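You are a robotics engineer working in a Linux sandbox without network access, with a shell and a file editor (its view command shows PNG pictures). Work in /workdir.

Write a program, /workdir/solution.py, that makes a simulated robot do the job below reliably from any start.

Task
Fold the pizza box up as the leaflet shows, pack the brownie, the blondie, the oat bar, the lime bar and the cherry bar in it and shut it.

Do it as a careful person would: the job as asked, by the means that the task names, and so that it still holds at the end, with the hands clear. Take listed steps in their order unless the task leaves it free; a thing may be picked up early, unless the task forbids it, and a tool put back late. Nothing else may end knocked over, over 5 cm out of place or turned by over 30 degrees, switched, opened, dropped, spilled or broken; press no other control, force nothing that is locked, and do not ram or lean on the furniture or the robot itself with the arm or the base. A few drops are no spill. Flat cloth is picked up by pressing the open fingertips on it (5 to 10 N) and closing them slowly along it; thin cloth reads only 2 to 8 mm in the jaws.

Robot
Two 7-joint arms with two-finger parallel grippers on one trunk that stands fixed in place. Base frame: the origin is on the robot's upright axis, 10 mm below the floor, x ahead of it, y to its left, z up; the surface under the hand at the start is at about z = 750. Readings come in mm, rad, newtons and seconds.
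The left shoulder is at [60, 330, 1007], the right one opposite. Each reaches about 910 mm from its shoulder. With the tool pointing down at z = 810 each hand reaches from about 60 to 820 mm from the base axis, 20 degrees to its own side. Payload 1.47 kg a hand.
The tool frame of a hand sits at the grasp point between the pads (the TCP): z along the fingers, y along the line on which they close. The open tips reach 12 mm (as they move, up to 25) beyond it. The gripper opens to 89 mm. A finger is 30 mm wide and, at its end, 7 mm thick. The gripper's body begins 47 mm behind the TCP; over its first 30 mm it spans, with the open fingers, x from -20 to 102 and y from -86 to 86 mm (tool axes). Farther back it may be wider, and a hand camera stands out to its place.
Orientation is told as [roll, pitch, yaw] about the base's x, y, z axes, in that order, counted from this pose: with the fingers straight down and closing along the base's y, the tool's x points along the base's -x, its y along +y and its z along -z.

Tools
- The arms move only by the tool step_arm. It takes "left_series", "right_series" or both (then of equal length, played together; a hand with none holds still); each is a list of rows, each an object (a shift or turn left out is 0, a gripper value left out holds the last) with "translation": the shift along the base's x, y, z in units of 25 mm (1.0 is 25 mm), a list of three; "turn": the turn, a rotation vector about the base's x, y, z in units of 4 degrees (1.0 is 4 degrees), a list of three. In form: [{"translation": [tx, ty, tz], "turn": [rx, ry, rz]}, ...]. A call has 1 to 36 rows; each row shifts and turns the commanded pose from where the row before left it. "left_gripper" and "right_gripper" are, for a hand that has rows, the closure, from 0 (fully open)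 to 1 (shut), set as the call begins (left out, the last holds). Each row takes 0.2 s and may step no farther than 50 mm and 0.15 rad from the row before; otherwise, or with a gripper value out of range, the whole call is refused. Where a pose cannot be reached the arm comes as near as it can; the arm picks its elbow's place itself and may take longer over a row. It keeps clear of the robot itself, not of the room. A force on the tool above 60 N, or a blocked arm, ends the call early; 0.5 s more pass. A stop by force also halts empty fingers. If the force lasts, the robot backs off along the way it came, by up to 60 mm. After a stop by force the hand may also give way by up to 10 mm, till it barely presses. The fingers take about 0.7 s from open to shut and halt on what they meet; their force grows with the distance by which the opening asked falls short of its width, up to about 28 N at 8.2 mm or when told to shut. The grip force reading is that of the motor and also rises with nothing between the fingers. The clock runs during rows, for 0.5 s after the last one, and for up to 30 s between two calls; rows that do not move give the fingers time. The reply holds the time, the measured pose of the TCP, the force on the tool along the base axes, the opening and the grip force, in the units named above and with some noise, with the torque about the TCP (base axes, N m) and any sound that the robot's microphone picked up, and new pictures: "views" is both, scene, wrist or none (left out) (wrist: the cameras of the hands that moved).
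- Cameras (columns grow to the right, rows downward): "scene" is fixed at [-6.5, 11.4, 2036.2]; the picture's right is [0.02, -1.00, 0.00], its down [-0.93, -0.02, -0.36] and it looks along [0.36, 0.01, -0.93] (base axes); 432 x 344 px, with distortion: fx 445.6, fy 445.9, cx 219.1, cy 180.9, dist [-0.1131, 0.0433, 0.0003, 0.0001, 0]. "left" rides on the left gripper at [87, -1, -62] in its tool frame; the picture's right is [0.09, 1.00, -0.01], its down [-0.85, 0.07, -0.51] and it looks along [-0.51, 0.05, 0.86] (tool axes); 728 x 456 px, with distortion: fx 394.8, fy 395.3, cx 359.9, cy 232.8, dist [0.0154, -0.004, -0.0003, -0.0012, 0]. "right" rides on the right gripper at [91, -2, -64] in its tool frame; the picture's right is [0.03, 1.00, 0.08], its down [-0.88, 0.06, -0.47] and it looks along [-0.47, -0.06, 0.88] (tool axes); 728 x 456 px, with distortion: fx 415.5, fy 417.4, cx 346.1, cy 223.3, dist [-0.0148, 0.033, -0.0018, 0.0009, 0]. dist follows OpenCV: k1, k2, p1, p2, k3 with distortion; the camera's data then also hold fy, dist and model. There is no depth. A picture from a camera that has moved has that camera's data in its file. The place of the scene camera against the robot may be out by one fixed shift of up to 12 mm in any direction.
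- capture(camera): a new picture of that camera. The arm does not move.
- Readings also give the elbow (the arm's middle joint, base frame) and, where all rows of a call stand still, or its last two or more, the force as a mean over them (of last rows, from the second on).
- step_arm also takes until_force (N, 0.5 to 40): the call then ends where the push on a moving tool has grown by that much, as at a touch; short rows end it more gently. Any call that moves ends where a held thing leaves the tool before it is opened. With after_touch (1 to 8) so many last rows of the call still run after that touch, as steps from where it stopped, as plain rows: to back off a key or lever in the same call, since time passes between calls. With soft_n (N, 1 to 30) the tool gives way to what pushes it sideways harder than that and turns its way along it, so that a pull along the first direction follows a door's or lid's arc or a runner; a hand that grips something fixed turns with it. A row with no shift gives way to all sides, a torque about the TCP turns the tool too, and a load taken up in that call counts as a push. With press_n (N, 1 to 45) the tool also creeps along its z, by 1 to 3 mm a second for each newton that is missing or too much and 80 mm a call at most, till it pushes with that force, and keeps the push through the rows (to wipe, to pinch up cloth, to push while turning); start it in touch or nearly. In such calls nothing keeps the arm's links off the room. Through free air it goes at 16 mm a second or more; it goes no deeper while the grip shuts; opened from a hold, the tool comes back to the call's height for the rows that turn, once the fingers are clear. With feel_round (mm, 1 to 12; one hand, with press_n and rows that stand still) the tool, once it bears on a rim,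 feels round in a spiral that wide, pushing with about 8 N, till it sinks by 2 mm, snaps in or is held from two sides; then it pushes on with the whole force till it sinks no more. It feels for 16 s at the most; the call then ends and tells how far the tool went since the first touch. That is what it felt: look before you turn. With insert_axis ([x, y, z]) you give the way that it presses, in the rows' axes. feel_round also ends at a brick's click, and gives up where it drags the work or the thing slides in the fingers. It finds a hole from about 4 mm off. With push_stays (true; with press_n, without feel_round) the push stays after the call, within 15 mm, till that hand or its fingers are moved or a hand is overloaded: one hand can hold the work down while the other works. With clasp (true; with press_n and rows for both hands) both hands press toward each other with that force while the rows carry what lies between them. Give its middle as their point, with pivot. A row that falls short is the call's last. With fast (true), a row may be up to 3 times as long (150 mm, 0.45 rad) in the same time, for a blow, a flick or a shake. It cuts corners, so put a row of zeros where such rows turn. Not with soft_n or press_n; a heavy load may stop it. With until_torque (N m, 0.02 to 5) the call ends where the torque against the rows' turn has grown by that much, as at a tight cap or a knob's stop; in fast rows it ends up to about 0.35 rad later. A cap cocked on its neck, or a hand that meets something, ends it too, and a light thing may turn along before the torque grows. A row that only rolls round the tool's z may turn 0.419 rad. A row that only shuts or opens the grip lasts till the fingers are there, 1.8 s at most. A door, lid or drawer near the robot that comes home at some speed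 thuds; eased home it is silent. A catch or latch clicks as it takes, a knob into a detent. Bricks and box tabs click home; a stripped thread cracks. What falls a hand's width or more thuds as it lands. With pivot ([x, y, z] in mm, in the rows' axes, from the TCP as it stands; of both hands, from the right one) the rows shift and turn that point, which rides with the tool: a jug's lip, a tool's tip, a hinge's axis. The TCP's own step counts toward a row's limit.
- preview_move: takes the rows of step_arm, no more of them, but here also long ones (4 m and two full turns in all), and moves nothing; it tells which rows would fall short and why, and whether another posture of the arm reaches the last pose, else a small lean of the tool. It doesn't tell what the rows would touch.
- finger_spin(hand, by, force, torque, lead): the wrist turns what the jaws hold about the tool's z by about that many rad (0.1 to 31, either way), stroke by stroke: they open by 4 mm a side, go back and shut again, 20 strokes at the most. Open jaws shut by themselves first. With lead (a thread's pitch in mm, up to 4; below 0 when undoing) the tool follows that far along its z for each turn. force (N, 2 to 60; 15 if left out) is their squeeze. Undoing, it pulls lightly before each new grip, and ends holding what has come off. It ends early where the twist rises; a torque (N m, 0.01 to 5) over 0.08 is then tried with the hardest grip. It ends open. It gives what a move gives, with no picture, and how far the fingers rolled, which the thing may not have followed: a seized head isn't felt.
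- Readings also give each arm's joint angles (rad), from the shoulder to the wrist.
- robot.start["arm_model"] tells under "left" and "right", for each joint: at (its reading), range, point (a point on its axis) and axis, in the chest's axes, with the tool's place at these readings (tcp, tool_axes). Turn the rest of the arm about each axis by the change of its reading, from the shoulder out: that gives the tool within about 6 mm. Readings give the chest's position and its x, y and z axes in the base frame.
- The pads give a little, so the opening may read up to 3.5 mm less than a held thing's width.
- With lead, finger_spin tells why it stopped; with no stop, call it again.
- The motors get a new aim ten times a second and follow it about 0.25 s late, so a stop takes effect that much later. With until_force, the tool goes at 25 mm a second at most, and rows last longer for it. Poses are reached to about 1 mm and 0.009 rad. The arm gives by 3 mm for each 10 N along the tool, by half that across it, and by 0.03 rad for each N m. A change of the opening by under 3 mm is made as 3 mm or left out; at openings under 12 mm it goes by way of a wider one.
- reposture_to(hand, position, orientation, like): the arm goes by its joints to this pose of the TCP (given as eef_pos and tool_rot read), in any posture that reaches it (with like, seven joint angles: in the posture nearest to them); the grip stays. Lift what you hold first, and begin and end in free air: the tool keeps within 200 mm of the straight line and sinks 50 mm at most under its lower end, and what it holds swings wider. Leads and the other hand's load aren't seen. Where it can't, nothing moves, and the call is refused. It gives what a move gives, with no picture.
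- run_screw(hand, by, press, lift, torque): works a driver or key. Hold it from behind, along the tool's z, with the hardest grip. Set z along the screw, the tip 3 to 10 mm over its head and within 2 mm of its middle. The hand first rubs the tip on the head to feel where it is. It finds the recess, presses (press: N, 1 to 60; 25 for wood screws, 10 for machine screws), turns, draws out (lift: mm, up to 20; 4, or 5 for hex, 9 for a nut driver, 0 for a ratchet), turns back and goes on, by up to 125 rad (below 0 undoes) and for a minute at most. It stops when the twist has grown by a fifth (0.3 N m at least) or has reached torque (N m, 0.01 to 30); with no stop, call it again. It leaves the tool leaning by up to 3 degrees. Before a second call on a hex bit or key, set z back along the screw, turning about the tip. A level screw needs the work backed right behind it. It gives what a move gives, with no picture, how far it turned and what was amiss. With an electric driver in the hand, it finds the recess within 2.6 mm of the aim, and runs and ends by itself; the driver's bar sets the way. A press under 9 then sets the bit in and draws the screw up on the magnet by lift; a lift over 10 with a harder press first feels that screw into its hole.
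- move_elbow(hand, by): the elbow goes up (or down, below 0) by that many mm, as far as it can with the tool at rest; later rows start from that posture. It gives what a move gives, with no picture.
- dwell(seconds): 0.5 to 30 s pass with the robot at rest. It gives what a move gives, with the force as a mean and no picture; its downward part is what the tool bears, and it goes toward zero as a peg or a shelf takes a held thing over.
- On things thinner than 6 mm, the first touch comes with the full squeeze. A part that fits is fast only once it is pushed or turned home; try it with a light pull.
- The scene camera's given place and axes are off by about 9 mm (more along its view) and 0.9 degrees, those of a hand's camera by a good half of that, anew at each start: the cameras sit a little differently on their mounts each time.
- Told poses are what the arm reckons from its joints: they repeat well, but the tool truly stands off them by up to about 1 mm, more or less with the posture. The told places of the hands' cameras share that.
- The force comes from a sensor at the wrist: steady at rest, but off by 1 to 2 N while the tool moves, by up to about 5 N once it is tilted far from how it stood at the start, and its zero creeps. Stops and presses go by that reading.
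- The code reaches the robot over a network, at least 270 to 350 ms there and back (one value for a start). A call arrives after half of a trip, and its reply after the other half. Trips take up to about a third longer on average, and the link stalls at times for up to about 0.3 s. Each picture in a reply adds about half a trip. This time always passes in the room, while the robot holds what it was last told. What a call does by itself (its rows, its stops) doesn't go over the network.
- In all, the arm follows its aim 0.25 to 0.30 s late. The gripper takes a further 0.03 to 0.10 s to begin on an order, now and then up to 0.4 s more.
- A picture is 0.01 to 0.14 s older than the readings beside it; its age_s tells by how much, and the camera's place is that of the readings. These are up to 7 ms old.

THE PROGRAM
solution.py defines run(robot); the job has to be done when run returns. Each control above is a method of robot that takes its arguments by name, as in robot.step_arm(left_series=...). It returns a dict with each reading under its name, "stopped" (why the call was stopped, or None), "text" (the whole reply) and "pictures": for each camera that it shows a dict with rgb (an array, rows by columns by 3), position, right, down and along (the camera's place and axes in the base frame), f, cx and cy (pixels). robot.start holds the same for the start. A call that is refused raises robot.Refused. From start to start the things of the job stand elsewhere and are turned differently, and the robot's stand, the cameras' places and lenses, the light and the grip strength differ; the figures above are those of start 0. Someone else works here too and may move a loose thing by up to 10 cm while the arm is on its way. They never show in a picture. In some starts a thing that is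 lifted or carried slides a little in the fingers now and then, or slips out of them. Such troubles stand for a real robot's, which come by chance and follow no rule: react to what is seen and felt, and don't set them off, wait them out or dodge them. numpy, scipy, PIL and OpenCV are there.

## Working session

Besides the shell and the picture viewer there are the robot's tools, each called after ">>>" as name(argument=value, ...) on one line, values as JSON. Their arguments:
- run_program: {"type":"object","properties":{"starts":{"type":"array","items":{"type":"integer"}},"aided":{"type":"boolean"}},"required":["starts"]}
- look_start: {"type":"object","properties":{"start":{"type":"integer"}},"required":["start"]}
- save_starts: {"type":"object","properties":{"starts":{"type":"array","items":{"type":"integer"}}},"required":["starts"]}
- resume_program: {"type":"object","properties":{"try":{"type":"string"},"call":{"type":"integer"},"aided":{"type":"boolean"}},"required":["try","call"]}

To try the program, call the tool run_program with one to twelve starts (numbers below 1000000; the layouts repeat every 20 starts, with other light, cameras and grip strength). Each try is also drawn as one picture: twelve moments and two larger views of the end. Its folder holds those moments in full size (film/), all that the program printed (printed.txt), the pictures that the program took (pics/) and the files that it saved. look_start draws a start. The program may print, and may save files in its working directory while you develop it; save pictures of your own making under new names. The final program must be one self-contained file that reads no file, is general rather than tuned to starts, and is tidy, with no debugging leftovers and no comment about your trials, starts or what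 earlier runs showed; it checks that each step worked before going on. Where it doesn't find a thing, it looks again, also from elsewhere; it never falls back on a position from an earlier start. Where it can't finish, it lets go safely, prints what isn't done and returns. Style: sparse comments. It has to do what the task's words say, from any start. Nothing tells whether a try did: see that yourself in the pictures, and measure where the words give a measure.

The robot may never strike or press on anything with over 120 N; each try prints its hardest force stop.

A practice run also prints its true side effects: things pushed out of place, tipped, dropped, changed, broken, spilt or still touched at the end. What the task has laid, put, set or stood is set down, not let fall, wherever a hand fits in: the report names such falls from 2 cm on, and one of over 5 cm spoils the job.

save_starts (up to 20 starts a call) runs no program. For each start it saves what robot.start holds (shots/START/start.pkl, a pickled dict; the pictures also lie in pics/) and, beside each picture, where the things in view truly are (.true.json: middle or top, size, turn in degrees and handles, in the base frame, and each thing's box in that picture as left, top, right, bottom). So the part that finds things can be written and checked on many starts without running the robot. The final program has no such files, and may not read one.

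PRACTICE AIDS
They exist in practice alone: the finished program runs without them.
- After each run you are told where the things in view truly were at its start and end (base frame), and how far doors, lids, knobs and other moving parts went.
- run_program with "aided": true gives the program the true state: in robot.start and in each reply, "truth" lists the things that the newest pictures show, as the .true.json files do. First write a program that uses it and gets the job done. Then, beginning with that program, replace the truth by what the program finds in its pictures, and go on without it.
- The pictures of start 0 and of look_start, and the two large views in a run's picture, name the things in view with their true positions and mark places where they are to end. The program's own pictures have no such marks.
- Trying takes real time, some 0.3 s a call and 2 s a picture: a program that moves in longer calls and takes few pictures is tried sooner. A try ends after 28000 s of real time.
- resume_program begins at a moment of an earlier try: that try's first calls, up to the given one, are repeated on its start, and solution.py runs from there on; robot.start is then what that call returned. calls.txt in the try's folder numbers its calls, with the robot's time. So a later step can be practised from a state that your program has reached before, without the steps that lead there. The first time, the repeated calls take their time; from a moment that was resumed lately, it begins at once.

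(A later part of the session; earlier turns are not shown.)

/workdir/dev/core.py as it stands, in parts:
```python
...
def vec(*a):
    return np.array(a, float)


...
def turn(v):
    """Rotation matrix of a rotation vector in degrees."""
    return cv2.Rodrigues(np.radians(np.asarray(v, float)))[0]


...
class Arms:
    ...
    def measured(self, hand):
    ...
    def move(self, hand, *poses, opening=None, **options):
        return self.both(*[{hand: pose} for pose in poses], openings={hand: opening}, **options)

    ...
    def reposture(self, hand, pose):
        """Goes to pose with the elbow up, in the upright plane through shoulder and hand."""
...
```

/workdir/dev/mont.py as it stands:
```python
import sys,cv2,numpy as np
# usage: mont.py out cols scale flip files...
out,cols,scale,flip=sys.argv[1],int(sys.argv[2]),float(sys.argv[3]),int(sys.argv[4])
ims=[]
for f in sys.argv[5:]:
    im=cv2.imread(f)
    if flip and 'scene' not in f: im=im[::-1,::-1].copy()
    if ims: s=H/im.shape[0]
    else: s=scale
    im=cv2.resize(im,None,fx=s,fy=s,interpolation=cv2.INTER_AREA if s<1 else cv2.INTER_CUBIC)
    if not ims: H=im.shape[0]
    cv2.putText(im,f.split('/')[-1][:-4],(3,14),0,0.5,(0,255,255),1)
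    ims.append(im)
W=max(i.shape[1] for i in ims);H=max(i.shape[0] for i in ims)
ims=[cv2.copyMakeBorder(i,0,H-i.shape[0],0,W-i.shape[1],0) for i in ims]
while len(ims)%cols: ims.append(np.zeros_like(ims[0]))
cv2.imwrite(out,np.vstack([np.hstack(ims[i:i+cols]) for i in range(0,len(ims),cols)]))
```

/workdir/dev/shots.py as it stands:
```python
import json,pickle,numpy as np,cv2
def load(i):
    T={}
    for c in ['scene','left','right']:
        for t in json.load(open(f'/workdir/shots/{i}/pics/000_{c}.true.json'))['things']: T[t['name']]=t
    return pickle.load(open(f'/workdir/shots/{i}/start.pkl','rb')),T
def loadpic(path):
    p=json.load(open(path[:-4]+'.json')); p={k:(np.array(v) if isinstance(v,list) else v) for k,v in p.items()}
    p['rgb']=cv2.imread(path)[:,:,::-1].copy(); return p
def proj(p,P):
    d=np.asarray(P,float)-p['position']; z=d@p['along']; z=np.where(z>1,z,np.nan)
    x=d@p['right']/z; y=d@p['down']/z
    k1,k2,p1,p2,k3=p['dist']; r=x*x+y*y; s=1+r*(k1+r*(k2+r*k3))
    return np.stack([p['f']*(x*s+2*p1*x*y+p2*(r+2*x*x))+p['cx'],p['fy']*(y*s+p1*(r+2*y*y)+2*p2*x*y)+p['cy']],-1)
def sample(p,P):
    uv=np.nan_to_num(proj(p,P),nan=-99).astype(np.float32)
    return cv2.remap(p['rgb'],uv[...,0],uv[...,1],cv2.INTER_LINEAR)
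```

```bash
cd /workdir && cat dev/view.py dev/see.py dev/bars.py
```

```text
def tint(rgb):
    return (rgb[..., 0] - rgb[..., 2]) / (rgb[..., 0] + rgb[..., 2] + 20)


def light(rgb):
    return np.log(rgb.mean(-1) + 15)


def cake(rgb):
    """High for all that is dark or has a strong warm colour, low for marble and steel."""
    return rgb[..., :2].max(-1) - 2 * rgb[..., 2]


def sample(image, uv):
    if not uv.size:
        return np.zeros(uv.shape[:-1] + image.shape[2:])
    uv = np.float32(uv)
    return cv2.remap(image, uv[..., 0], uv[..., 1], cv2.INTER_LINEAR, borderMode=cv2.BORDER_REPLICATE)


def edges(image, uv, normals, reach):
    """Where the image drops most along each normal, within reach pixels, and by how much."""
    steps = np.linspace(-1, 1, 41) * reach[:, None]
    gap = np.maximum(1, reach / 15)[:, None]
    inner, outer = (sample(image, uv[:, None] + normals[:, None] * (steps + d)[..., None]) for d in (-gap, gap))
    best = (np.arange(len(uv)), np.argmax(inner - outer, 1))
    return uv + normals * steps[best][:, None], (inner - outer)[best] * (best[1] % 40 > 0)


def robot_balls(reading, camera):
    """Balls [x, y, z, radius] that cover the arms."""
    balls = []
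    for hand in HANDS:
        axes = Rotation.from_euler('xyz', reading[hand + '_tool_rot']).as_matrix() @ DOWN
        opening = reading[hand + '_opening']
        parts = [(0, s * (opening / 2 + out), tip_reach(opening) - back, radius) for s in (-1, 1)
                 for out, back, radius in ((0, 6, 18), (2, 25, 19), (5, 45, 22), (10, 65, 26))]
        if hand != camera:
            parts += [(0, 0, -85, 60), (50, 0, -80, 30), (95, 0, -75, 40), (0, 0, -150, 60), (0, 0, -230, 80)]
        parts = np.array(parts)
        balls += list(np.c_[parts[:, :3] @ axes.T + reading[hand + '_eef_pos'], parts[:, 3]])
        if camera == 'scene':
            balls += list(np.linspace(balls[-1] + vec(0, 0, 60, 0), vec(*reading[hand + '_elbow'], 80), 6))
    return np.array(balls)


class View:
    def __init__(self, camera, reading, mount):
        self.camera, self.picture = camera, reading['pictures'][camera]
        self.rgb = cv2.GaussianBlur(np.asarray(self.picture['rgb'], np.float32), (0, 0), 0.6)
        self.warmth = self.rgb @ np.float32([1, 0, -0.8])
        self.balls = robot_balls(reading, camera)
        self.correct(mount)

    def correct(self, mount):
        """Applies the shift and turn by which the camera sits off its given place."""
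        axes = np.array([self.picture[k] for k in ('right', 'down', 'along')])
        self.position, self.axes = self.picture['position'] + mount[:3] @ axes, turn(mount[3:]) @ axes

    def project(self, points):
        p = self.picture
        d = (points - self.position) @ self.axes.T
        x, y = (np.clip(d[..., i] / np.maximum(d[..., 2], 5), -50, 50) for i in (0, 1))
        k1, k2, p1, p2, k3 = p['dist']
        r = np.minimum(x * x + y * y, 1.5)
        s = 1 + r * (k1 + r * (k2 + r * k3)) + 2 * (p1 * y + p2 * x) * (r < 1.5)
        return np.stack([p['f'] * (x * s + p2 * r) + p['cx'], p['fy'] * (y * s + p1 * r) + p['cy']], -1)

    def scale(self, points):
        """Pixels per mm."""
        return self.picture['f'] / np.maximum((points - self.position) @ self.axes[2], 5)

    def shows(self, points):
        uv = self.project(points)
        seen = np.all((uv > 4) & (uv < vec(*self.warmth.shape[::-1]) - 5), -1)
        rays, distance = unit(points - self.position), np.linalg.norm(points - self.position, axis=-1)
        for ball in self.balls:
            centre = ball[:3] - self.position
            along = rays @ centre
            seen &= (along < 0) | (along > distance) | (centre @ centre - along ** 2 > ball[3] ** 2)
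        return seen


class Outline:
    """The edges of the box that stand against the background in one view."""

    def __init__(self, view, frame, folds, spacing=5.0):
        self.view = view
        self.mask = np.zeros(view.warmth.shape, np.uint8)
        parts = []
        for i, (spin, shift, panel) in enumerate(zip(*folded(*folds.items()), PANELS.values())):
            face = CARD * ((frame.local(view.position) - shift) @ spin[:, 2] > CARD / 2)
            corners = view.project(frame.world(lifted(panel[3], face) @ spin.T + shift))
            cv2.fillPoly(self.mask, [np.int32(corners * 8)], 255, shift=3)
            points, outward = rim(np.array(panel[3], float), spacing)
            parts.append(np.c_[lifted(points, face), lifted(outward, 0), np.full(len(points), i)])
        parts = np.vstack(parts)
        self.flat, self.panel = parts[:, :3], parts[:, 6].astype(int)
        points = self.points(frame, folds)
        uv = view.project(points)
        out, along = (view.project(self.points(frame, folds, d)) - uv for d in (parts[:, 3:6], np.cross((0, 0, 1), parts[:, 3:6])))
        normals = unit(along[:, ::-1] * (1, -1))
        width = np.sum(out * normals, 1)
        self.normals = normals * np.sign(width)[:, None]
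        covered = sample(self.mask, uv[:, None] + self.normals[:, None] * vec(2.5, 4)[:, None]).max(1) > 64
        glare = sample(view.rgb, uv[:, None] - 3 * self.normals[:, None])[:, 0, 2] > 235
        self.keep(view.shows(points) & ~covered & ~glare & (np.abs(width) > 0.15 * view.scale(points)))

    def keep(self, which):
        self.flat, self.panel, self.normals = self.flat[which], self.panel[which], self.normals[which]

    def points(self, frame, folds, off=0.0):
        spins, shifts = folded(*folds.items())
        return frame.world(np.einsum('nij,nj->ni', spins[self.panel], self.flat + off) + shifts[self.panel])

    def measure(self, frame, folds, reach):
        points = self.points(frame, folds)
        self.found, strength = edges(self.view.warmth, self.view.project(points), self.normals,
                                     np.maximum(2.5, reach * self.view.scale(points)))
        self.sharp = strength > 12

    def misses(self, frame, folds):
        return np.sum((self.view.project(self.points(frame, folds)) - self.found) * self.normals, 1)


CELL = 4.0
TABLE = np.stack(np.meshgrid(np.arange(100, 950, CELL), np.arange(-800, 800, CELL), indexing='ij'), -1)


def from_above(views, z, measure):
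    """The mean over the views of measure(colours), taken on the table's cells at height z."""
    points, total, count = lifted(TABLE, z), 0.0, 0
    for view in views:
        seen = view.shows(points)
        total, count = total + measure(sample(view.rgb, view.project(points))) * seen, count + seen
    return np.float32(total / np.maximum(count, 1))


def slopes(image, blur):
    return np.array(np.gradient(cv2.GaussianBlur(image, (0, 0), blur))) * 2.5 * blur


def stamp(polygons, frame, size=231):
    """Polygons of a frame, drawn about its origin in cells of the table."""
    image = np.zeros((size, size), np.float32)
    for polygon in polygons:
        cells = np.asarray(polygon)[:, :2] @ frame.axes[:2, :2].T / CELL + size // 2
        cv2.fillPoly(image, [np.int32(cells[:, ::-1] * 8)], 1.0, shift=3)
    return image


def search(views, z, feature, polygons, mirror=1, blur=1.5, allowed=True):
    """The frame in which the polygons' joint outline lies best on steps of the feature."""
    field = from_above(views, z, lambda rgb: np.tanh(slopes(feature(rgb), 1.0)))
    options = []
    for yaw in np.arange(-90, 90, 2.0):
        kernel = slopes(stamp(polygons, Frame(0, 0, 0, yaw, mirror)), blur)
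        score = allowed * sum(cv2.filter2D(f, -1, k, borderType=cv2.BORDER_CONSTANT) for f, k in zip(field, kernel))
        options.append((score.max(), *TABLE.reshape(-1, 2)[score.argmax()], z, yaw))
    return Frame(*max(options)[1:], mirror)


def box_polygons(folds):
    return [lifted(panel[3], CARD) @ spin.T + shift for spin, shift, panel in zip(*folded(*folds.items()), PANELS.values())]


def guess_box(views, z, mirror, folds):
    polygons = box_polygons(folds)
    frame = search(views, z + np.median(np.vstack(polygons)[:, 2]), lambda rgb: 6 * tint(rgb), polygons, mirror, 2.5)
    frame.origin[2] = z
    return frame


def fit_box(views, frame, folds, free=(), reach=12.0, mounts=None, level=False, fixed=False):
    """Fits the box's place and its free fold angles to the views; also the cameras' mounts and the table's level, if
    asked. Returns the frame, the folds and the outlines, with the points marked that lie on an edge."""
    cameras = sorted(mounts or ())

    def unpack(x):
        for i, camera in enumerate(cameras):
            mounts[camera] = x[4 + len(free) + 6 * i:][:6]
        for view in views if mounts else ():
            view.correct(mounts[view.camera])
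        return Frame(*x[:4], frame.mirror), {**folds, **dict(zip(free, x[4:]))}

    def residuals(x, scale):
        state = unpack(x)
        misses = np.concatenate([o.misses(*state)[o.sharp] for o in outlines])
        return np.r_[misses / np.hypot(misses, scale), (x - prior) / spread]

    prior = np.r_[frame.origin, frame.yaw, [folds.get(name, 0) for name in free], np.zeros(6 * len(cameras))]
    spread = np.r_[100, 100, 40 if level else 0.01, 40, [100] * len(free), [10, 10, 10, 1, 1, 1] * len(cameras)]
    if fixed:
        spread[:4] = 0.01
    x = np.concatenate([prior[:4 + len(free)]] + [mounts[camera] for camera in cameras])
    for span in (reach, reach, reach * 0.6, reach * 0.3, 2.0):
        state = unpack(x)
        outlines = [Outline(view, *state) for view in views]
        for outline in outlines:
            outline.measure(*state, span)
        x = least_squares(residuals, x, args=(span * 0.5,), method='lm', ftol=1e-4).x
    state = unpack(x)
    for outline in outlines:
        outline.matched = outline.sharp & (np.abs(outline.misses(*state)) < 2)
    return *state, outlines


def agreement(outlines):
    return sum(o.matched.sum() for o in outlines) / (sum(len(o.matched) for o in outlines) + 10)


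SLAB_HEIGHT = 12.0
SQUARE = vec((1, -1), (1, 1), (-1, 1), (-1, -1)) / 2


class Block:
    """An upright cuboid: a bar, or the top of the slab."""

    def __init__(self, x, y, z, yaw, size):
        self.frame, self.size = Frame(x, y, z, yaw), vec(*size)
        self.place, self.quality = self.frame.origin, 0.0

    def footprint(self, margin=0.0):
        return self.frame.world(lifted(SQUARE * (self.size[:2] + 2 * margin), 0))[:, :2]

    def distance(self, points):
        return np.max(np.abs(self.frame.local(lifted(points[..., :2], 0))[..., :2]) - self.size[:2] / 2, -1)

    def silhouette(self, view):
        """Points of the visible outline, as fractions of the size, and the outward normals in the picture."""
        corners = np.vstack([lifted(SQUARE, 0), lifted(SQUARE, 1)])
        uv = view.project(self.frame.world(corners * self.size))
        hull = cv2.convexHull(np.float32(uv), returnPoints=False)[:, 0]
        points, normals = [np.zeros((0, 3))], [np.zeros((0, 2))]
        for a, b in zip(hull, np.roll(hull, -1)):
            count = int(min(np.linalg.norm(uv[b] - uv[a]) / view.scale(self.place) / 4, 60))
            points.append(np.linspace(corners[a], corners[b], count + 2)[1:-1])
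            normals.append(np.tile(unit((uv[b] - uv[a])[::-1] * (1, -1)), (count, 1)))
        points, normals = np.vstack(points), np.vstack(normals)
        seen = view.shows(self.frame.world(points * self.size))
        return points[seen], normals[seen]


def fit_block(views, images, make, prior, spread, reach, contrast):
    """Fits the numbers from which make builds a block to the edges in the images."""

    def misses(x):
        block = make(*x)
        return np.concatenate([np.sum((view.project(block.frame.world(points * block.size)) - found) * normals, 1)
                               for view, points, normals, found, _ in marks])

    def residuals(x, scale):
        m = misses(x)
        return np.r_[weight * m / np.hypot(m, scale), (x - prior) / spread]

    x = prior = vec(*prior)
    for span in (reach, reach * 0.7, reach * 0.4, 2.5):
        block, marks = make(*x), []
        for view, image in zip(views, images):
            points, normals = block.silhouette(view)
            at = block.frame.world(points * block.size)
            marks.append((view, points, normals, *edges(image, view.project(at), normals, np.maximum(3, span * view.scale(at)))))
        weight = np.clip(np.concatenate([m[4] for m in marks]) / contrast - 0.3, 0, 1)
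        x = least_squares(residuals, x, args=(span * 0.5,), method='lm', ftol=1e-3).x
    block = make(*x)
    tolerance = np.concatenate([np.full(len(m[1]), max(1.0, 1.3 * m[0].scale(block.place))) for m in marks])
    block.quality = np.sum(weight * (np.abs(misses(x)) < tolerance)) / (len(weight) + 8)
    return block


def fit_bar(views, place):
    def make(x, y, yaw, width, height):
        return Block(x, y, place[2], yaw, (width, width, height))

    images = [cake(view.rgb) for view in views]
    fits = [fit_block(views, images, make, (*place[:2], yaw, 43.5, 22), (40, 40, 90, 2.5, 2.5), 10, 15) for yaw in (0, 30, 60)]
    return max(fits, key=lambda bar: bar.quality)


def bar_spots(views, z, allowed, count):
    """The places that look most like a bar from above."""
    cakes = from_above(views, z + 12, lambda rgb: cake(rgb) / np.percentile(rgb, 90) + 0.5)
    soft = cv2.blur(cakes, (3, 3))
    ring = [np.roll(soft, (round(9 * cosd(a)), round(9 * sind(a))), (0, 1)) for a in range(0, 360, 20)]
    score = (cv2.blur(cakes, (9, 9)) - np.percentile(ring, (30, 75), axis=0).mean(0)) * allowed
    spots = []
    while len(spots) < count and score.max() > 0.08:
        spots.append(TABLE.reshape(-1, 2)[score.argmax()])
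        score[np.linalg.norm(TABLE - spots[-1], axis=-1) < 38] = 0
    return spots


def find_slab(views, box):
    def make(x, y, yaw, length, width):
        return Block(x, y, z, yaw, (width, length, 0))

    z = box.origin[2] + SLAB_HEIGHT
    rough = search(views, z, lambda rgb: 5 * light(rgb), [SQUARE * (74, 420)], blur=1.0,
                   allowed=TABLE[..., 0] > box.origin[0])
    return fit_block(views, [light(view.rgb) for view in views], make, (*rough.origin[:2], rough.yaw, 420, 74),
                     (30, 30, 10, 30, 3), 30, 0.1)
```

```bash
cd /workdir && ls runs/083_start21 runs/083_start21/film && tail -12 runs/083_start21/calls.txt | cut -c1-260 && cat runs/083_start21/printed.txt | tail -20 | cut -c1-400; cat dev/mk.sh; python3 - <<'EOF'
import pickle
s=pickle.load(open('/workdir/shots/21/start.pkl','rb'))
import numpy as np
np.set_printoptions(precision=3,suppress=True)
for h in ('left','right'):
    m=s['arm_model'][h]
    for k,v in m.items(): print(h,k,np.array(v).tolist())
EOF
```

```text
runs/083_start21:
calls.txt
film
film.png
pics
printed.txt
rec.pkl
solution.py

runs/083_start21/film:
00_240s.png
01_255s.png
02_268s.png
03_284s.png
04_319s.png
05_320s.png
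06_333s.png
07_346s.png
08_377s.png
09_400s.png
10_408s.png
11_408s.png
212 395.3 s capture
213 400.1 s step_arm
214 401.2 s step_arm
215 401.5 s capture
216 402.9 s step_arm
217 403.2 s capture
218 403.7 s capture
219 404.2 s capture
220 406.3 s step_arm
221 406.6 s capture
222 407.1 s capture
223 407.5 s capture
  home -0.7 [ -0.7 -69.    2.7] F[-1 15  1] [-1.2 50.3  4.5] F[  1 -11  38]  
  L2 t=319 ok 0.53 moved 9.2 err [-0.5  0.4] -0.3 wt=78 iw=101
  L3 t=322 ok 0.54 moved 1.6 err [-1.3  0.2] -0.4 
  latched [  0.9 -85.9  49.8] F[-7 -3 38] [-0.6 49.9  4.1] F[ 2  0 42] fw=91 wt=93 iw=86 ['heard: click, click']
  L4 t=332 ok 0.56 moved 5.2 err [-0.7 -0.5] -0.2 
crease_wings
  L5 t=345 ok 0.89 moved 1.5 err [-0.1  0.6] -0.1 
  edge [-137.2  239.2    0.2] F[-5  1  2] [136.2 240.    0.4] F[6 0 3]  
  loaded [-136.8  240.     0.2] F[-40   0   3] [136.1 240.3   0.5] F[41 -1  2]  
  pry [-122.9  240.2   30.4] F[-21   0  18] [124.4 240.4  26.5] F[24  0 15] Lw=54 Rw=44 
  released [-143.3  241.1   14.9] F[0 0 0] [142.  240.9  14.3] F[0 0 0] Lw=28 Rw=21 
raise_back
  L6 t=376 ok 0.69 moved 2.6 err [-1.3  1.1] -0.1 
  edge [ -0.5 -46.    3.1] F[ 0  1 41] [ -0.1 366.7   0.2] F[0 5 3]  
  loaded [ -0.6 -46.7   3. ] F[ 0 -6 41] [  0.6 365.8   0. ] F[ 0 11  3]  
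  pry [ -0.5 -47.5   3.3] F[ 0 -7 41] lid=21 fl=2 
  released [ -0.6 -45.9   3.1] F[-1  1 41] [  0.1 372.4  13.3] F[0 0 0] lid=3 
  under [ -0.6 -45.9   3.1] F[-1  2 41] [  0.4 374.1   1.9] F[0 0 3]  
FAILED Failure('stopped in row 6 (left hand): the arm was blocked (forearm on something outside); the commanded pose is now the measured one') [('dev_run', 1279), ('raise_back', 981), ('move', 133), ('both', 158), ('play', 129)] []
  failed [ -0.4 -50.4   4.1] F[-1  0  3] [ -0.2 355.9  18.1] F[ 1  0 -1] lid=6 fl=1 
#!/bin/bash
# usage: mk.sh files... <<< run body
cd /workdir; (for f in "$@"; do cat dev/$f.py; done; echo; echo; cat) > solution.py; python3 -m py_compile solution.py
left at [1.27653, -0.3941, -0.76672, 2.18061, -0.28257, 1.26467, -2.5028]
left range [[-3.05433, 3.05433], [-2.02458, 2.05949], [-3.05433, 3.05433], [-0.05236, 3.15905], [-3.05433, 3.05433], [-1.65806, 3.10669], [-3.05433, 3.05433]]
left point [[60.0, 330.0, 0.0], [60.0, 330.0, 0.0], [27.4, 437.7, 270.5], [72.3, 414.8, 285.1], [365.7, 224.6, 252.5], [365.7, 224.6, 252.5], [426.7, 179.4, 155.5]]
left axis [[0.0, 0.0, -1.0], [0.957, 0.2901, 0.0], [0.1114, -0.3675, -0.9233], [0.5035, 0.8219, -0.2664], [-0.7662, 0.5672, 0.302], [0.5948, 0.8038, -0.0007], [0.001, 0.0001, 1.0]]
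left slides [False, False, False, False, False, False, False]
left tcp [426.5, 179.4, 5.7]
left tool_axes [[-1.0, -0.0017, 0.001], [-0.0017, 1.0, -0.0001], [-0.001, -0.0001, -1.0]]
right at [1.14598, -0.37717, -0.6353, 2.06403, -0.22305, 1.3912, -2.55551]
right range [[-3.05433, 3.05433], [-2.02458, 2.05949], [-3.05433, 3.05433], [-0.05236, 3.15905], [-3.05433, 3.05433], [-1.65806, 3.10669], [-3.05433, 3.05433]]
right point [[60.0, -330.0, 0.0], [60.0, -330.0, 0.0], [15.5, -428.3, 272.4], [60.1, -405.4, 288.0], [361.7, -225.9, 301.0], [361.7, -225.9, 301.0], [424.9, -183.9, 203.9]]
right axis [[0.0, 0.0, 1.0], [-0.9111, 0.4122, 0.0], [-0.1518, -0.3356, 0.9297], [-0.5059, 0.8344, 0.2186], [0.8198, 0.5439, -0.1791], [-0.5527, 0.8334, 0.001], [-0.001, 0.0006, -1.0]]
right slides [False, False, False, False, False, False, False]
right tcp [424.8, -183.8, 54.1]
right tool_axes [[-1.0, 0.0005, 0.001], [0.0005, 1.0, 0.0006], [-0.001, 0.0006, -1.0]]
```

View /workdir/runs/083_start21/film/11_408s.png

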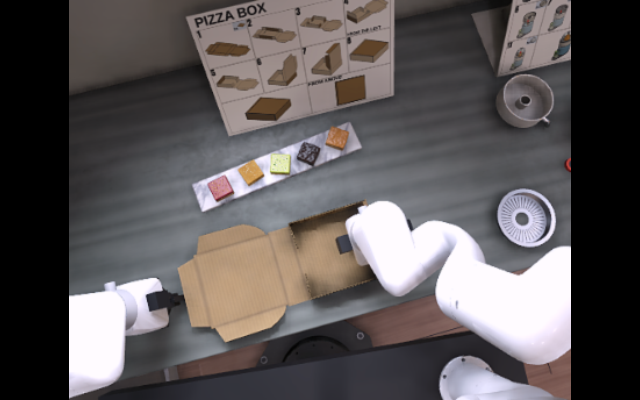

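View /workdir/runs/083_start21/film.png

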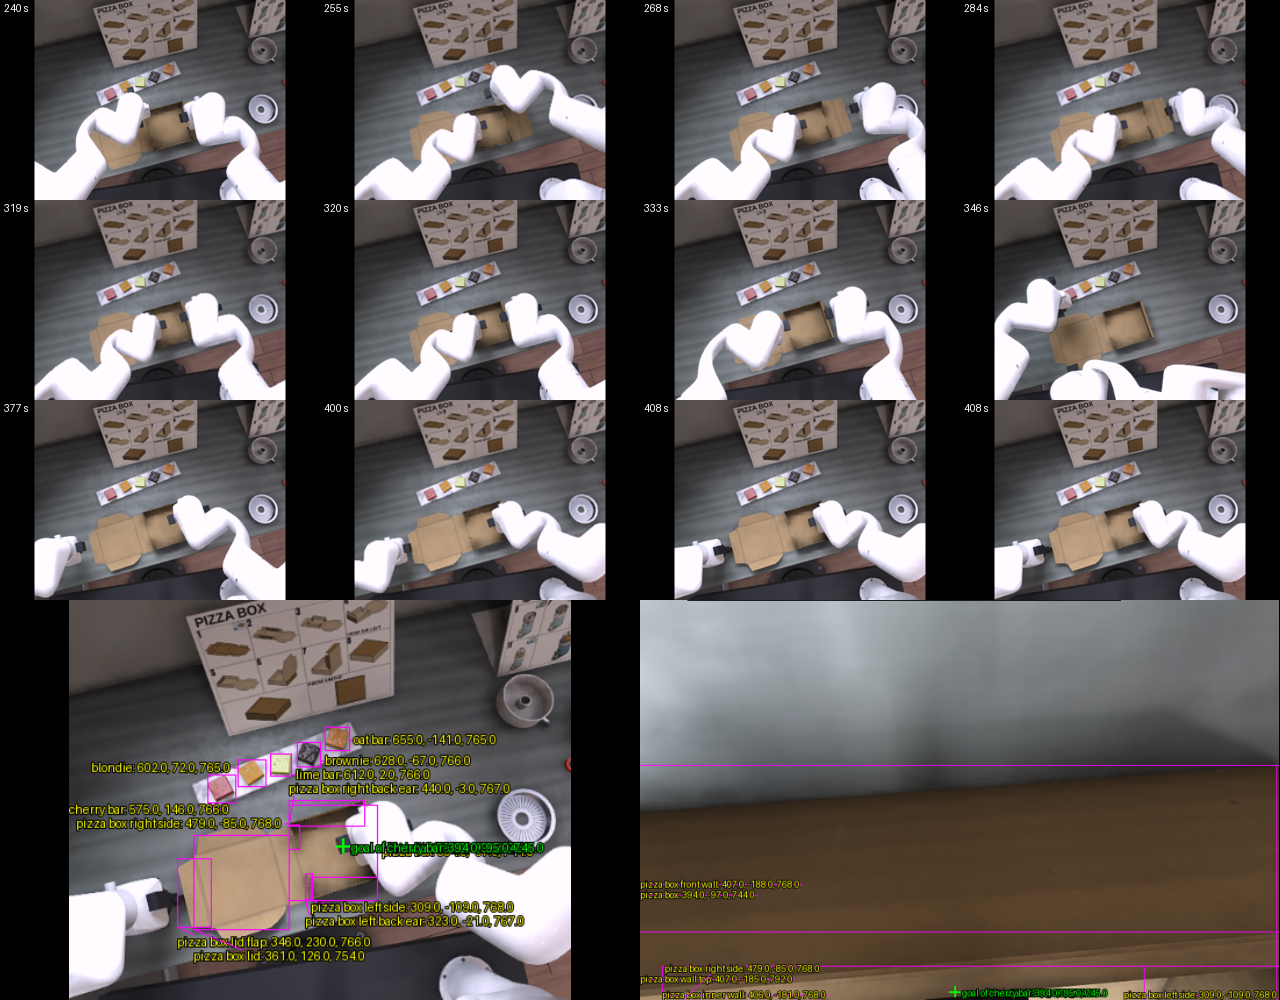

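```bash
cd /workdir && ls runs | head -5; grep -l "something outside" runs/*/printed.txt; grep -h "something outside" runs/*/printed.txt | cut -c1-330 | head -20; cat runs/002*/printed.txt | cut -c1-250 | tail -12
```

```text
002_start0
003_start6
004_start6
005_start6
006_start6
runs/002_start0/printed.txt
runs/083_start21/printed.txt
stopped in row 2 (left hand): the arm was blocked (forearm on something outside); the commanded pose is now the measured one
FAILED Failure('stopped in row 6 (left hand): the arm was blocked (forearm on something outside); the commanded pose is now the measured one') [('dev_run', 1279), ('raise_back', 981), ('move', 133), ('both', 158), ('play', 129)] []
right_opening: 0.0
right_grasp_force: 23.4
right_joint angles: [1.813, -1.25, -1.58, 2.4, -0.283, 0.642, -2.775]
right_elbow: [177.9, -587.2, 1099.0]
left joints allow a turn about the tool's z of: [0.698, -6.283]
right joints allow a turn about the tool's z of: [6.283, -0.698]
the left forearm leant on something, up to 152 N
chest position: [-0.2, -2.5, 1007.1]
chest axes: [[1.0, 0.0, 0.0002], [0.0, 1.0, 0.0028], [-0.0002, -0.0028, 1.0]]
hardest press of base, trunk or arm so far: 147 N
stops so far: 2
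stopped in row 2 (left hand): the arm was blocked (forearm on something outside); the commanded pose is now the measured one
```

```bash
cd /workdir && grep -n "left_joint\|left_elbow\|left_eef\|left_tool_rot\|stopped\|leant" runs/002*/printed.txt | cut -c1-200 | tail -20; cat runs/002*/solution.py | tail -30; ls runs/084*; cat runs/084*/printed.txt | cut -c1-400
```

```text
3:left_eef_pos: [680.0, 169.5, 1010.0]
4:left_tool_rot: [0.003, -0.611, -0.003]
9:left_joint angles: [0.677, 0.211, -0.421, 1.922, -0.187, 0.445, -2.709]
10:left_elbow: [158.0, 279.2, 1283.1]
22:{'stopped': None, 'time_s': 2.1, 'left_eef_pos': [680.0, 169.5, 1010.0], 'left_tool_rot': [0.003, -0.611, -0.003], 'left_wrist_force': [0.1, -0.5, -0.4], 'left_torque': [0.1, 0.0, 0.05], 'left_open
32:left_eef_pos: [439.0, 142.9, 957.6]
33:left_tool_rot: [-1.103, -0.002, 0.003]
38:left_joint angles: [1.536, -1.101, -1.454, 2.559, 0.016, 0.611, -3.053]
39:left_elbow: [103.0, 590.1, 1145.0]
50:the left forearm leant on something, up to 152 N
55:stopped in row 2 (left hand): the arm was blocked (forearm on something outside); the commanded pose is now the measured one
        n = 1
        d = {}
        for h, (p, R) in tg.items():
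            p0, Ra = self.cmd[h]
            d[h] = np.array(p) - p0, Rot.from_matrix(R @ Ra.T).as_rotvec()
            n = max(n, int(np.ceil(np.linalg.norm(d[h][0]) / step)), int(np.ceil(np.linalg.norm(d[h][1]) / turn)))
        a = {}
        for h in tg:
            a[h + '_series'] = [dict(translation=list(d[h][0] / n / 25), turn=list(np.degrees(d[h][1]) / n / 4))] * n
            if grip is not None: a[h + '_gripper'] = grip
        self.r = self.robot.step_arm(**a, **kw)
        self.sync()
        return self.r

def run(robot):
    b = Bot(robot)
    print(dir(robot))
    r = b.go(left=([680, 170, 1010], rot('y', -35) @ R0), views='wrist')
    print(r['text']); print({k: v for k, v in r.items() if k not in ('pictures', 'text', 'truth')})
    r = b.go(left=([680, -20, 1010], rot('y', -35) @ R0), views='wrist')
    for y in (-70, 40, 150, 250):
        for z in (1010, 920):
            r = b.go(left=([765 if z > 1000 else 735, y, z], rot('y', -35) @ R0), views='wrist')
            print(r['left_eef_pos'], r['stopped'])
    r = b.go(left=([480, 250, 950], rot('y', 20) @ R0), views='wrist')
    r = b.go(left=([480, 0, 950], rot('y', 20) @ R0), views='wrist')
    r = b.go(left=([400, 250, 950], R0), right=([480, -100, 900], rot('y', 20) @ R0), views='wrist')
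    r = b.go(left=([450, 100, 950], rot('x', -90) @ R0), right=([450, -100, 950], rot('x', 90) @ R0), views='wrist')
    r = b.go(left=([450, 100, 950], rot('x', -90) @ R0), right=([450, -100, 950], rot('x', 90) @ R0), grip=1, views='both')
    print(r['text'])
calls.txt
film
film.png
printed.txt
solution.py
it found no way there; nothing moved
it found no way there; nothing moved
```

```bash
cd /workdir && cat <<'EOF' | dev/mka.sh
def run(robot):
    a = Arms(robot)
    a.reposture('left', vec(500, 250, 1100, 0, 0, 90))
    a.reposture('right', vec(450, -400, 1100, 0, 0, -90))
    for p in (vec(500, 250, 1100, 0, -55, 90), vec(500, 250, 1100, 25, -45, 120), vec(450, 250, 1100, 40, -40, 135)):
        try: a.move('left', p)
        except Failure as e: print(e)
        robot.capture(camera='left'); print(a.measured('left'), a.last['left_elbow'])
EOF
```

```text
(no output)
```

>>> run_program(starts=[21])

```text
start 21: the program ran to its end; ended at 12 s after 8 calls; force stops 0; side effects: none; picture: runs/085_start21/film.png
truly, at the start (base frame, mm): pizza box middle [460.0, -171.0, 744.0], turned 29.0 degrees; brownie middle [628.0, -67.0, 766.0], turned 58.0 degrees; pizza box inside top [459.0, -169.0, 745.0], turned 29.0 degrees; blondie middle [602.0, 72.0, 765.0], turned 26.0 degrees; oat bar middle [655.0, -141.0, 765.0], turned 152.0 degrees; lime bar middle [612.0, 2.0, 766.0], turned 169.0 degrees; cherry bar middle [575.0, 146.0, 766.0], turned 109.0 degrees; pizza box right lid wing middle [438.0, 79.0, 744.0], turned to 0.0 degrees (shut 90.0, open 0.0); pizza box lid flap middle [300.0, 121.0, 744.0], turned to 0.0 degrees (shut 90.0, open 0.0); pizza box lid middle [351.0, 28.0, 744.0], turned to 0.0 degrees (shut 90.0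, open 0.0); pizza box left side middle [362.0, -224.0, 744.0], turned to 0.0 degrees (shut 90.0, open 0.0); pizza box back wall middle [404.0, -69.0, 744.0], turned to -0.0 degrees (shut 90.0, open 0.0); pizza box right back ear middle [501.0, -17.0, 744.0], turned to 0.0 degrees (shut 90.0, open 0.0); pizza box front wall middle [515.0, -272.0, 744.0], turned to -0.0 degrees (shut 90.0, open 0.0); pizza box left back ear middle [307.0, -123.0, 744.0], turned to 0.0 degrees (shut 90.0, open 0.0); pizza box left front ear middle [419.0, -327.0, 744.0], turned to -0.0 degrees (shut 90.0, open 0.0)
truly, at the end (base frame, mm): pizza box middle [460.0, -171.0, 744.0], turned 29.0 degrees; brownie middle [628.0, -67.0, 766.0], turned 58.0 degrees; pizza box inside top [459.0, -169.0, 745.0], turned 29.0 degrees; blondie middle [602.0, 72.0, 765.0], turned 26.0 degrees; oat bar middle [655.0, -141.0, 765.0], turned 152.0 degrees; lime bar middle [612.0, 2.0, 766.0], turned 169.0 degrees; cherry bar middle [575.0, 146.0, 766.0], turned 109.0 degrees; pizza box left front ear middle [419.0, -327.0, 744.0], turned to -0.0 degrees (shut 90.0, open 0.0); pizza box inner wall middle [541.0, -320.0, 744.0], turned to 0.0 degrees (shut 90.0, open 0.0); pizza box wall top middle [528.0, -296.0, 744.0], turned to -0.0 degrees (shut 90.0, open 0.0); pulp strainer middle [399.0, -541.0, 755.0], turned -63.0 degrees; pizza box front wall middle [515.0, -272.0, 744.0], turned to -0.0 degrees (shut 90.0, open 0.0); pizza box right lid wing middle [438.0, 79.0, 744.0], turned to 0.0 degrees (shut 90.0, open 0.0); pizza box left side middle [362.0, -224.0, 744.0], turned to 0.0 degrees (shut 90.0, open 0.0); pizza box lid flap middle [300.0, 121.0, 744.0], turned to 0.0 degrees (shut 90.0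, open 0.0); pizza box right front ear middle [613.0, -221.0, 744.0], turned to -0.0 degrees (shut 90.0, open 0.0)
truly, parts that move: pizza box right lid wing turns from 90 (shut) to 0 (open) degrees: 0 at the start, 0 to 0 on the way, 0 at the end; pizza box lid flap turns from 90 (shut) to 0 (open) degrees: 0 at the start, 0 to 0 on the way, 0 at the end; pizza box lid turns from 90 (shut) to 0 (open) degrees: 0 at the start, 0 to 0 on the way, 0 at the end; pizza box left side turns from 90 (shut) to 0 (open) degrees: 0 at the start, 0 to 0 on the way, 0 at the end; pizza box back wall turns from 90 (shut) to 0 (open) degrees: -0 at the start, -0 to -0 on the way, -0 at the end; pizza box right back ear turns from 90 (shut) to 0 (open) degrees: 0 at the start, 0 to 0 on the way, 0 at the end; pizza box front wall turns from 90 (shut) to 0 (open) degrees: -0 at the start, -0 to -0 on the way, -0 at the end; pizza box left back ear turns from 90 (shut) to 0 (open) degrees: 0 at the start, 0 to 0 on the way, 0 at the end
[ 500.5  249.2 1100.7   -0.1  -54.8   90.1] [152.9, 276.9, 1284.9]
[ 500.1  249.5 1100.    24.8  -44.8  120. ] [226.9, 252.0, 1241.0]
[ 449.9  249.8 1100.    39.9  -40.1  134.9] [231.0, 254.9, 1239.1]
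```

```bash
cd /workdir && python3 dev/mont.py v/a.png 3 0.6 1 runs/085_start21/pics/*left.png && ls runs/085_start21/pics/
```

```text
000_left.json
000_left.png
000_right.json
000_right.png
000_scene.json
000_scene.png
005_left.json
005_left.png
007_left.json
007_left.png
009_left.json
009_left.png
```

View /workdir/v/a.png

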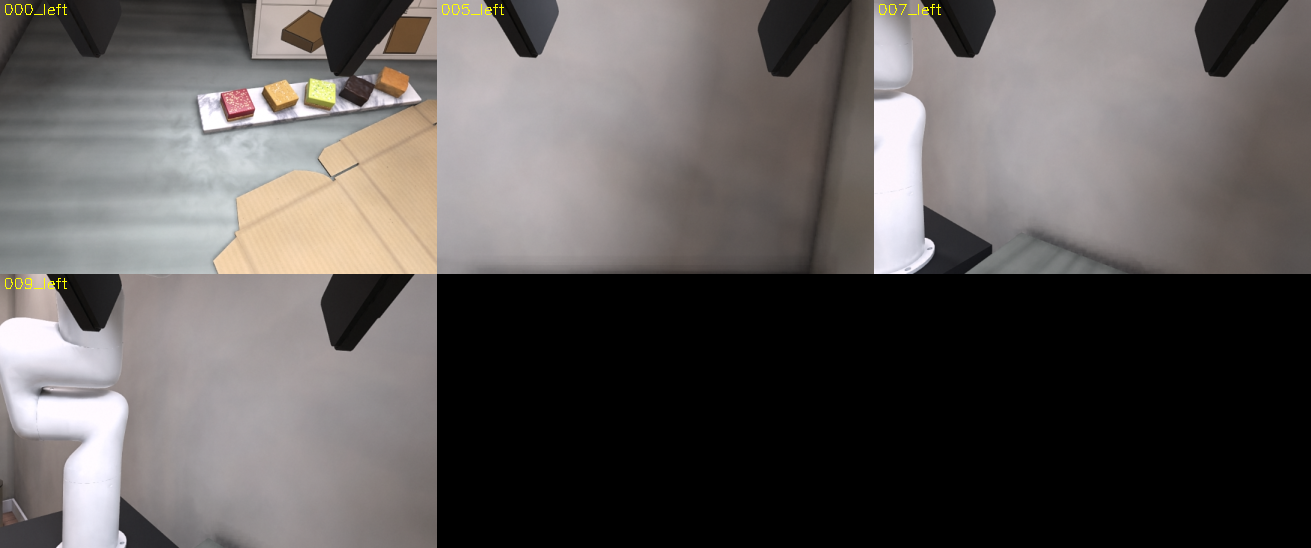

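```bash
cd /workdir && python3 - <<'EOF'
import json,numpy as np,pickle
np.set_printoptions(precision=0,suppress=True,linewidth=200)
def bp(f,u,v,z=742.5):
    p=json.load(open(f'runs/085_start21/pics/{f}.json'))
    u,v=727-u/.6,455-v/.6
    d=np.array(p['along'])+np.array(p['right'])*(u-p['cx'])/p.get('f',p.get('fx'))+np.array(p['down'])*(v-p['cy'])/p['fy']
    return np.array(p['position'])+d*(z-p['position'][2])/d[2]
print(bp('007_left',1030-874,233),bp('007_left',1140-874,272),bp('005_left',812-437,268),bp('005_left',500-437,272), bp('000_left',0,70),bp('000_left',35,3))
exec(open('dev/lab.py').read())
np.set_printoptions(precision=0,suppress=True,linewidth=200)
s,T=load(21)
def fk(model,q):
    spin, shift, points, axes = np.eye(3), np.zeros(3), [], []
    for point, axis, at, now in zip(model['point'], model['axis'], model['at'], q):
        points.append(spin @ point + shift); axes.append(spin @ axis)
        joint = turn(axes[-1] * np.degrees(now - at))
        spin, shift = joint @ spin, joint @ (shift - points[-1]) + points[-1]
    return np.array(points)+[0,0,1007],np.array(axes)
r=pickle.load(open('runs/083_start21/rec.pkl','rb'))[-1]['shots'][0][1]
print(r['left_joint angles'], r['left_elbow'])
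P,A=fk(s['arm_model']['left'],r['left_joint angles']);print(P);print(A*100); print('forearm top',P[4]+342*A[4])
for i in range(20):
    s,T=load(i); print(i,np.array(s['left_elbow']),np.array(s['right_elbow']),np.array(s['left_eef_pos']),np.array(s['right_eef_pos']))
EOF
```

```text
[214. 532. 742.] [473. 567. 742.] [894. 622. 742.] [243. 545. 742.] [627. 582. 742.] [836. 611. 742.]
[0.887, -0.356, -0.955, 2.962, 0.127, 0.356, 1.546] [45.9, 414.1, 1292.0]
[[  60.  330. 1007.]
 [  60.  330. 1007.]
 [  -4.  409. 1282.]
 [  47.  414. 1292.]
 [ 252.  340. 1017.]
 [ 252.  340. 1017.]
 [ 332.  321.  925.]]
[[   0.    0. -100.]
 [  78.   63.    0.]
 [  22.  -27.  -94.]
 [  -4.   96.  -28.]
 [ -39.   25.   89.]
 [ -15.   93.  -33.]
 [  -5.   32.   94.]]
forearm top [ 118.  425. 1320.]
0 [  66.  350. 1304.] [ 126. -454. 1269.] [ 440.  144. 1029.] [ 486. -227.  991.]
1 [  73.  413. 1292.] [  98. -493. 1253.] [ 427.  178. 1014.] [ 432. -233. 1056.]
2 [ 110.  319. 1300.] [  59. -411. 1293.] [519. 230. 976.] [ 423. -188. 1031.]
3 [  60.  439. 1284.] [  63. -401. 1296.] [ 417.  204. 1054.] [ 427. -179. 1032.]
4 [  63.  355. 1304.] [  37. -451. 1278.] [ 438.  152. 1018.] [ 402. -229. 1036.]
5 [  59.  364. 1303.] [ 195. -495. 1214.] [ 433.  162. 1024.] [ 560. -274.  976.]
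6 [ 125.  312. 1297.] [ 118. -468. 1264.] [524. 177. 981.] [ 504. -286. 1024.]
7 [ 210.  334. 1264.] [ 107. -481. 1259.] [618. 213. 980.] [ 492. -295. 1005.]
8 [  61.  361. 1303.] [  79. -364. 1302.] [ 434.  161. 1002.] [ 441. -141. 1025.]
9 [  62.  358. 1303.] [  64. -395. 1297.] [ 437.  154. 1051.] [ 429. -174. 1072.]
10 [  52.  454. 1278.] [ 241. -407. 1230.] [ 406.  222. 1078.] [ 627. -224.  981.]
11 [  58.  366. 1302.] [  57. -417. 1292.] [ 434.  163. 1060.] [ 420. -195. 1010.]
12 [  62.  437. 1285.] [  72. -376. 1301.] [ 417.  200. 1027.] [ 437. -153. 1059.]
13 [  78.  323. 1304.] [ 113. -480. 1259.] [ 449.  112. 1054.] [ 450. -219. 1016.]
14 [  61.  438. 1284.] [  69. -383. 1300.] [ 416.  202. 1038.] [ 434. -162. 1067.]
15 [  24.  176. 1259.] [  96. -306. 1302.] [ 420.  330. 1047.] [ 456.  -78. 1035.]
16 [  66.  426. 1289.] [ 111. -472. 1264.] [ 422.  189. 1043.] [ 422. -189. 1080.]
17 [  70.  344. 1304.] [  97. -497. 1251.] [440. 144. 989.] [ 409. -216. 1072.]
18 [  78.  331. 1304.] [  40. -319. 1304.] [ 448.  119. 1038.] [ 339. -617.  999.]
19 [  77.  406. 1294.] [ 202. -408. 1257.] [430. 171. 997.] [ 579. -209.  986.]
```

```bash
cd /workdir; python3 - <<'EOF'
import pickle,numpy as np,glob
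np.set_printoptions(precision=2,suppress=True,linewidth=200)
for d in ('076','081','083'):
  for r in pickle.load(open(glob.glob(f'/workdir/runs/{d}_start21/rec.pkl')[0],'rb')):
    s=r['shots'][0][1]
    print(d,r['stage'][:9],int(r['time']),np.int32(s['left_eef_pos']),np.array(s['left_joint angles'][:4]),np.int32(s['left_elbow']),'|',np.int32(s['right_eef_pos']),np.array(s['right_joint angles'][:4]),np.int32(s['right_elbow']))
EOF
```

```text
076 survey 4 [ 329  170 1099] [ 0.87 -0.41 -0.31  2.02] [  26  395 1295] | [ 329 -170 1099] [ 0.87 -0.41 -0.31  2.02] [  26 -395 1295]
076 survey 12 [ 420   99 1060] [ 0.64 -0.24 -0.12  2.04] [  50  345 1304] | [ 419 -300 1059] [ 0.43 -0.44 -0.35  2.18] [  -5 -379 1292]
076 survey 16 [ 469   50 1019] [ 0.56 -0.03  0.08  1.95] [  95  303 1301] | [ 469 -250 1019] [ 0.19 -0.31  0.01  2.24] [  20 -337 1302]
076 survey 21 [420  99 929] [ 0.46 -0.1   0.1   2.26] [  79  315 1304] | [ 419 -299  929] [-0.08 -0.33  0.15  2.48] [  15 -317 1300]
076 slide_bla 53 [280 155 857] [ 0.72 -0.5  -0.05  2.85] [  -9  394 1288] | [ 562 -357  857] [-0.05  0.24 -0.01  2.07] [ 181 -336 1279]
076 slide_bla 71 [349 273 857] [ 0.48 -0.45 -0.3   2.8 ] [  -6  381 1293] | [ 410 -307  856] [ 0.1  -0.22 -0.04  2.62] [  47 -333 1303]
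076 fold_side 77 [443 -92 857] [0.79 0.45 0.04 1.76] [ 181  204 1248] | [ 234 -112  856] [ 0.77 -0.5   0.14  2.85] [ -13 -390 1289]
076 fold_side 102 [442 -91 857] [0.79 0.45 0.05 1.77] [ 180  204 1249] | [ 233 -112  857] [ 0.78 -0.51  0.13  2.85] [ -13 -393 1288]
076 fold_side 104 [447 -90 857] [0.78 0.45 0.05 1.76] [ 182  205 1248] | [ 237 -108  857] [ 0.78 -0.48  0.13  2.84] [  -9 -388 1291]
076 fold_side 129 [446 -88 856] [0.78 0.45 0.05 1.77] [ 182  205 1248] | [ 238 -108  856] [ 0.75 -0.48  0.16  2.83] [ -11 -385 1291]
076 fold_side 131 [452 -87 856] [0.77 0.46 0.05 1.76] [ 185  204 1246] | [ 243 -105  856] [ 0.74 -0.46  0.16  2.81] [  -7 -379 1293]
076 fold_side 154 [455 -86 855] [0.7  0.54 0.09 1.62] [ 206  201 1232] | [ 241 -105  857] [ 0.75 -0.47  0.15  2.82] [  -8 -382 1292]
081 fold_side 81 [541 -81 857] [0.69 0.66 0.02 1.43] [ 230  188 1205] | [ 234 -111  857] [ 0.77 -0.51  0.14  2.85] [ -14 -392 1288]
081 fold_side 118 [445 -90 771] [0.71 0.66 0.09 1.69] [ 224  181 1207] | [ 318 -103  777] [ 0.59 -0.04  0.13  2.79] [  90 -302 1301]
081 fold_side 144 [459 -89 778] [0.71 0.67 0.07 1.65] [ 226  182 1205] | [ 329 -101  770] [0.49 0.01 0.2  2.76] [ 103 -295 1299]
081 fold_side 154 [518 -81 876] [0.73 0.58 0.01 1.5 ] [ 213  194 1223] | [ 330 -100  876] [ 0.57 -0.34  0.18  2.69] [  13 -347 1301]
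081 fold_ears 162 [429 109 876] [ 0.76 -0.01 -0.23  2.33] [ 104  304 1300] | [ 275 -229  877] [-0.03 -0.85  0.5   2.92] [-128 -298 1236]
081 fold_ears 243 [378  31 896] [ 0.95 -0.02 -0.2   2.29] [  94  299 1301] | [ 405 -206  897] [-0.55 -0.38  0.86  2.5 ] [  16 -257 1292]
083 raise_fro 262 [386 -38 770] [ 1.02  0.36 -0.18  2.25] [ 148  206 1262] | [ 412 -307  856] [-0.66 -0.28  0.74  2.61] [  46 -275 1299]
083 raise_fro 266 [386 -38 770] [ 1.02  0.36 -0.18  2.25] [ 148  206 1262] | [ 417 -303  856] [-0.67 -0.26  0.75  2.6 ] [  51 -278 1300]
083 roll_inne 318 [385 -38 771] [ 1.02  0.36 -0.18  2.25] [ 147  206 1263] | [ 401 -186  856] [-0.68 -0.31  1.08  2.54] [  37 -252 1293]
083 roll_inne 321 [385 -38 771] [ 1.02  0.36 -0.18  2.25] [ 147  206 1263] | [ 402 -177  856] [-0.68 -0.3   1.11  2.53] [  40 -252 1294]
083 roll_inne 331 [375  38 897] [ 1.03 -0.04 -0.28  2.3 ] [  92  304 1302] | [ 406 -200  897] [-0.63 -0.41  0.95  2.49] [  13 -244 1288]
083 crease_wi 345 [499 167 855] [ 0.77  0.16 -0.43  2.2 ] [ 143  279 1288] | [217 124 855] [0.81 0.2  0.45 2.16] [ 117 -237 1284]
083 raise_bac 375 [340 277 857] [ 0.62 -0.52 -0.47  2.82] [ -12  411 1283] | [ 401 -140  855] [-0.12 -0.11  0.63  2.49] [  74 -300 1303]
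083 raise_bac 402 [338 285 768] [ 0.8  -0.22 -0.78  2.94] [  67  375 1301] | [ 397 -135  770] [-0.07  0.15  0.55  2.57] [ 151 -309 1290]
083 raise_bac 406 [339 271 783] [ 0.89 -0.36 -0.95  2.96] [  45  414 1292] | [ 397 -140  771] [-0.07  0.14  0.54  2.57] [ 149 -308 1290]
```

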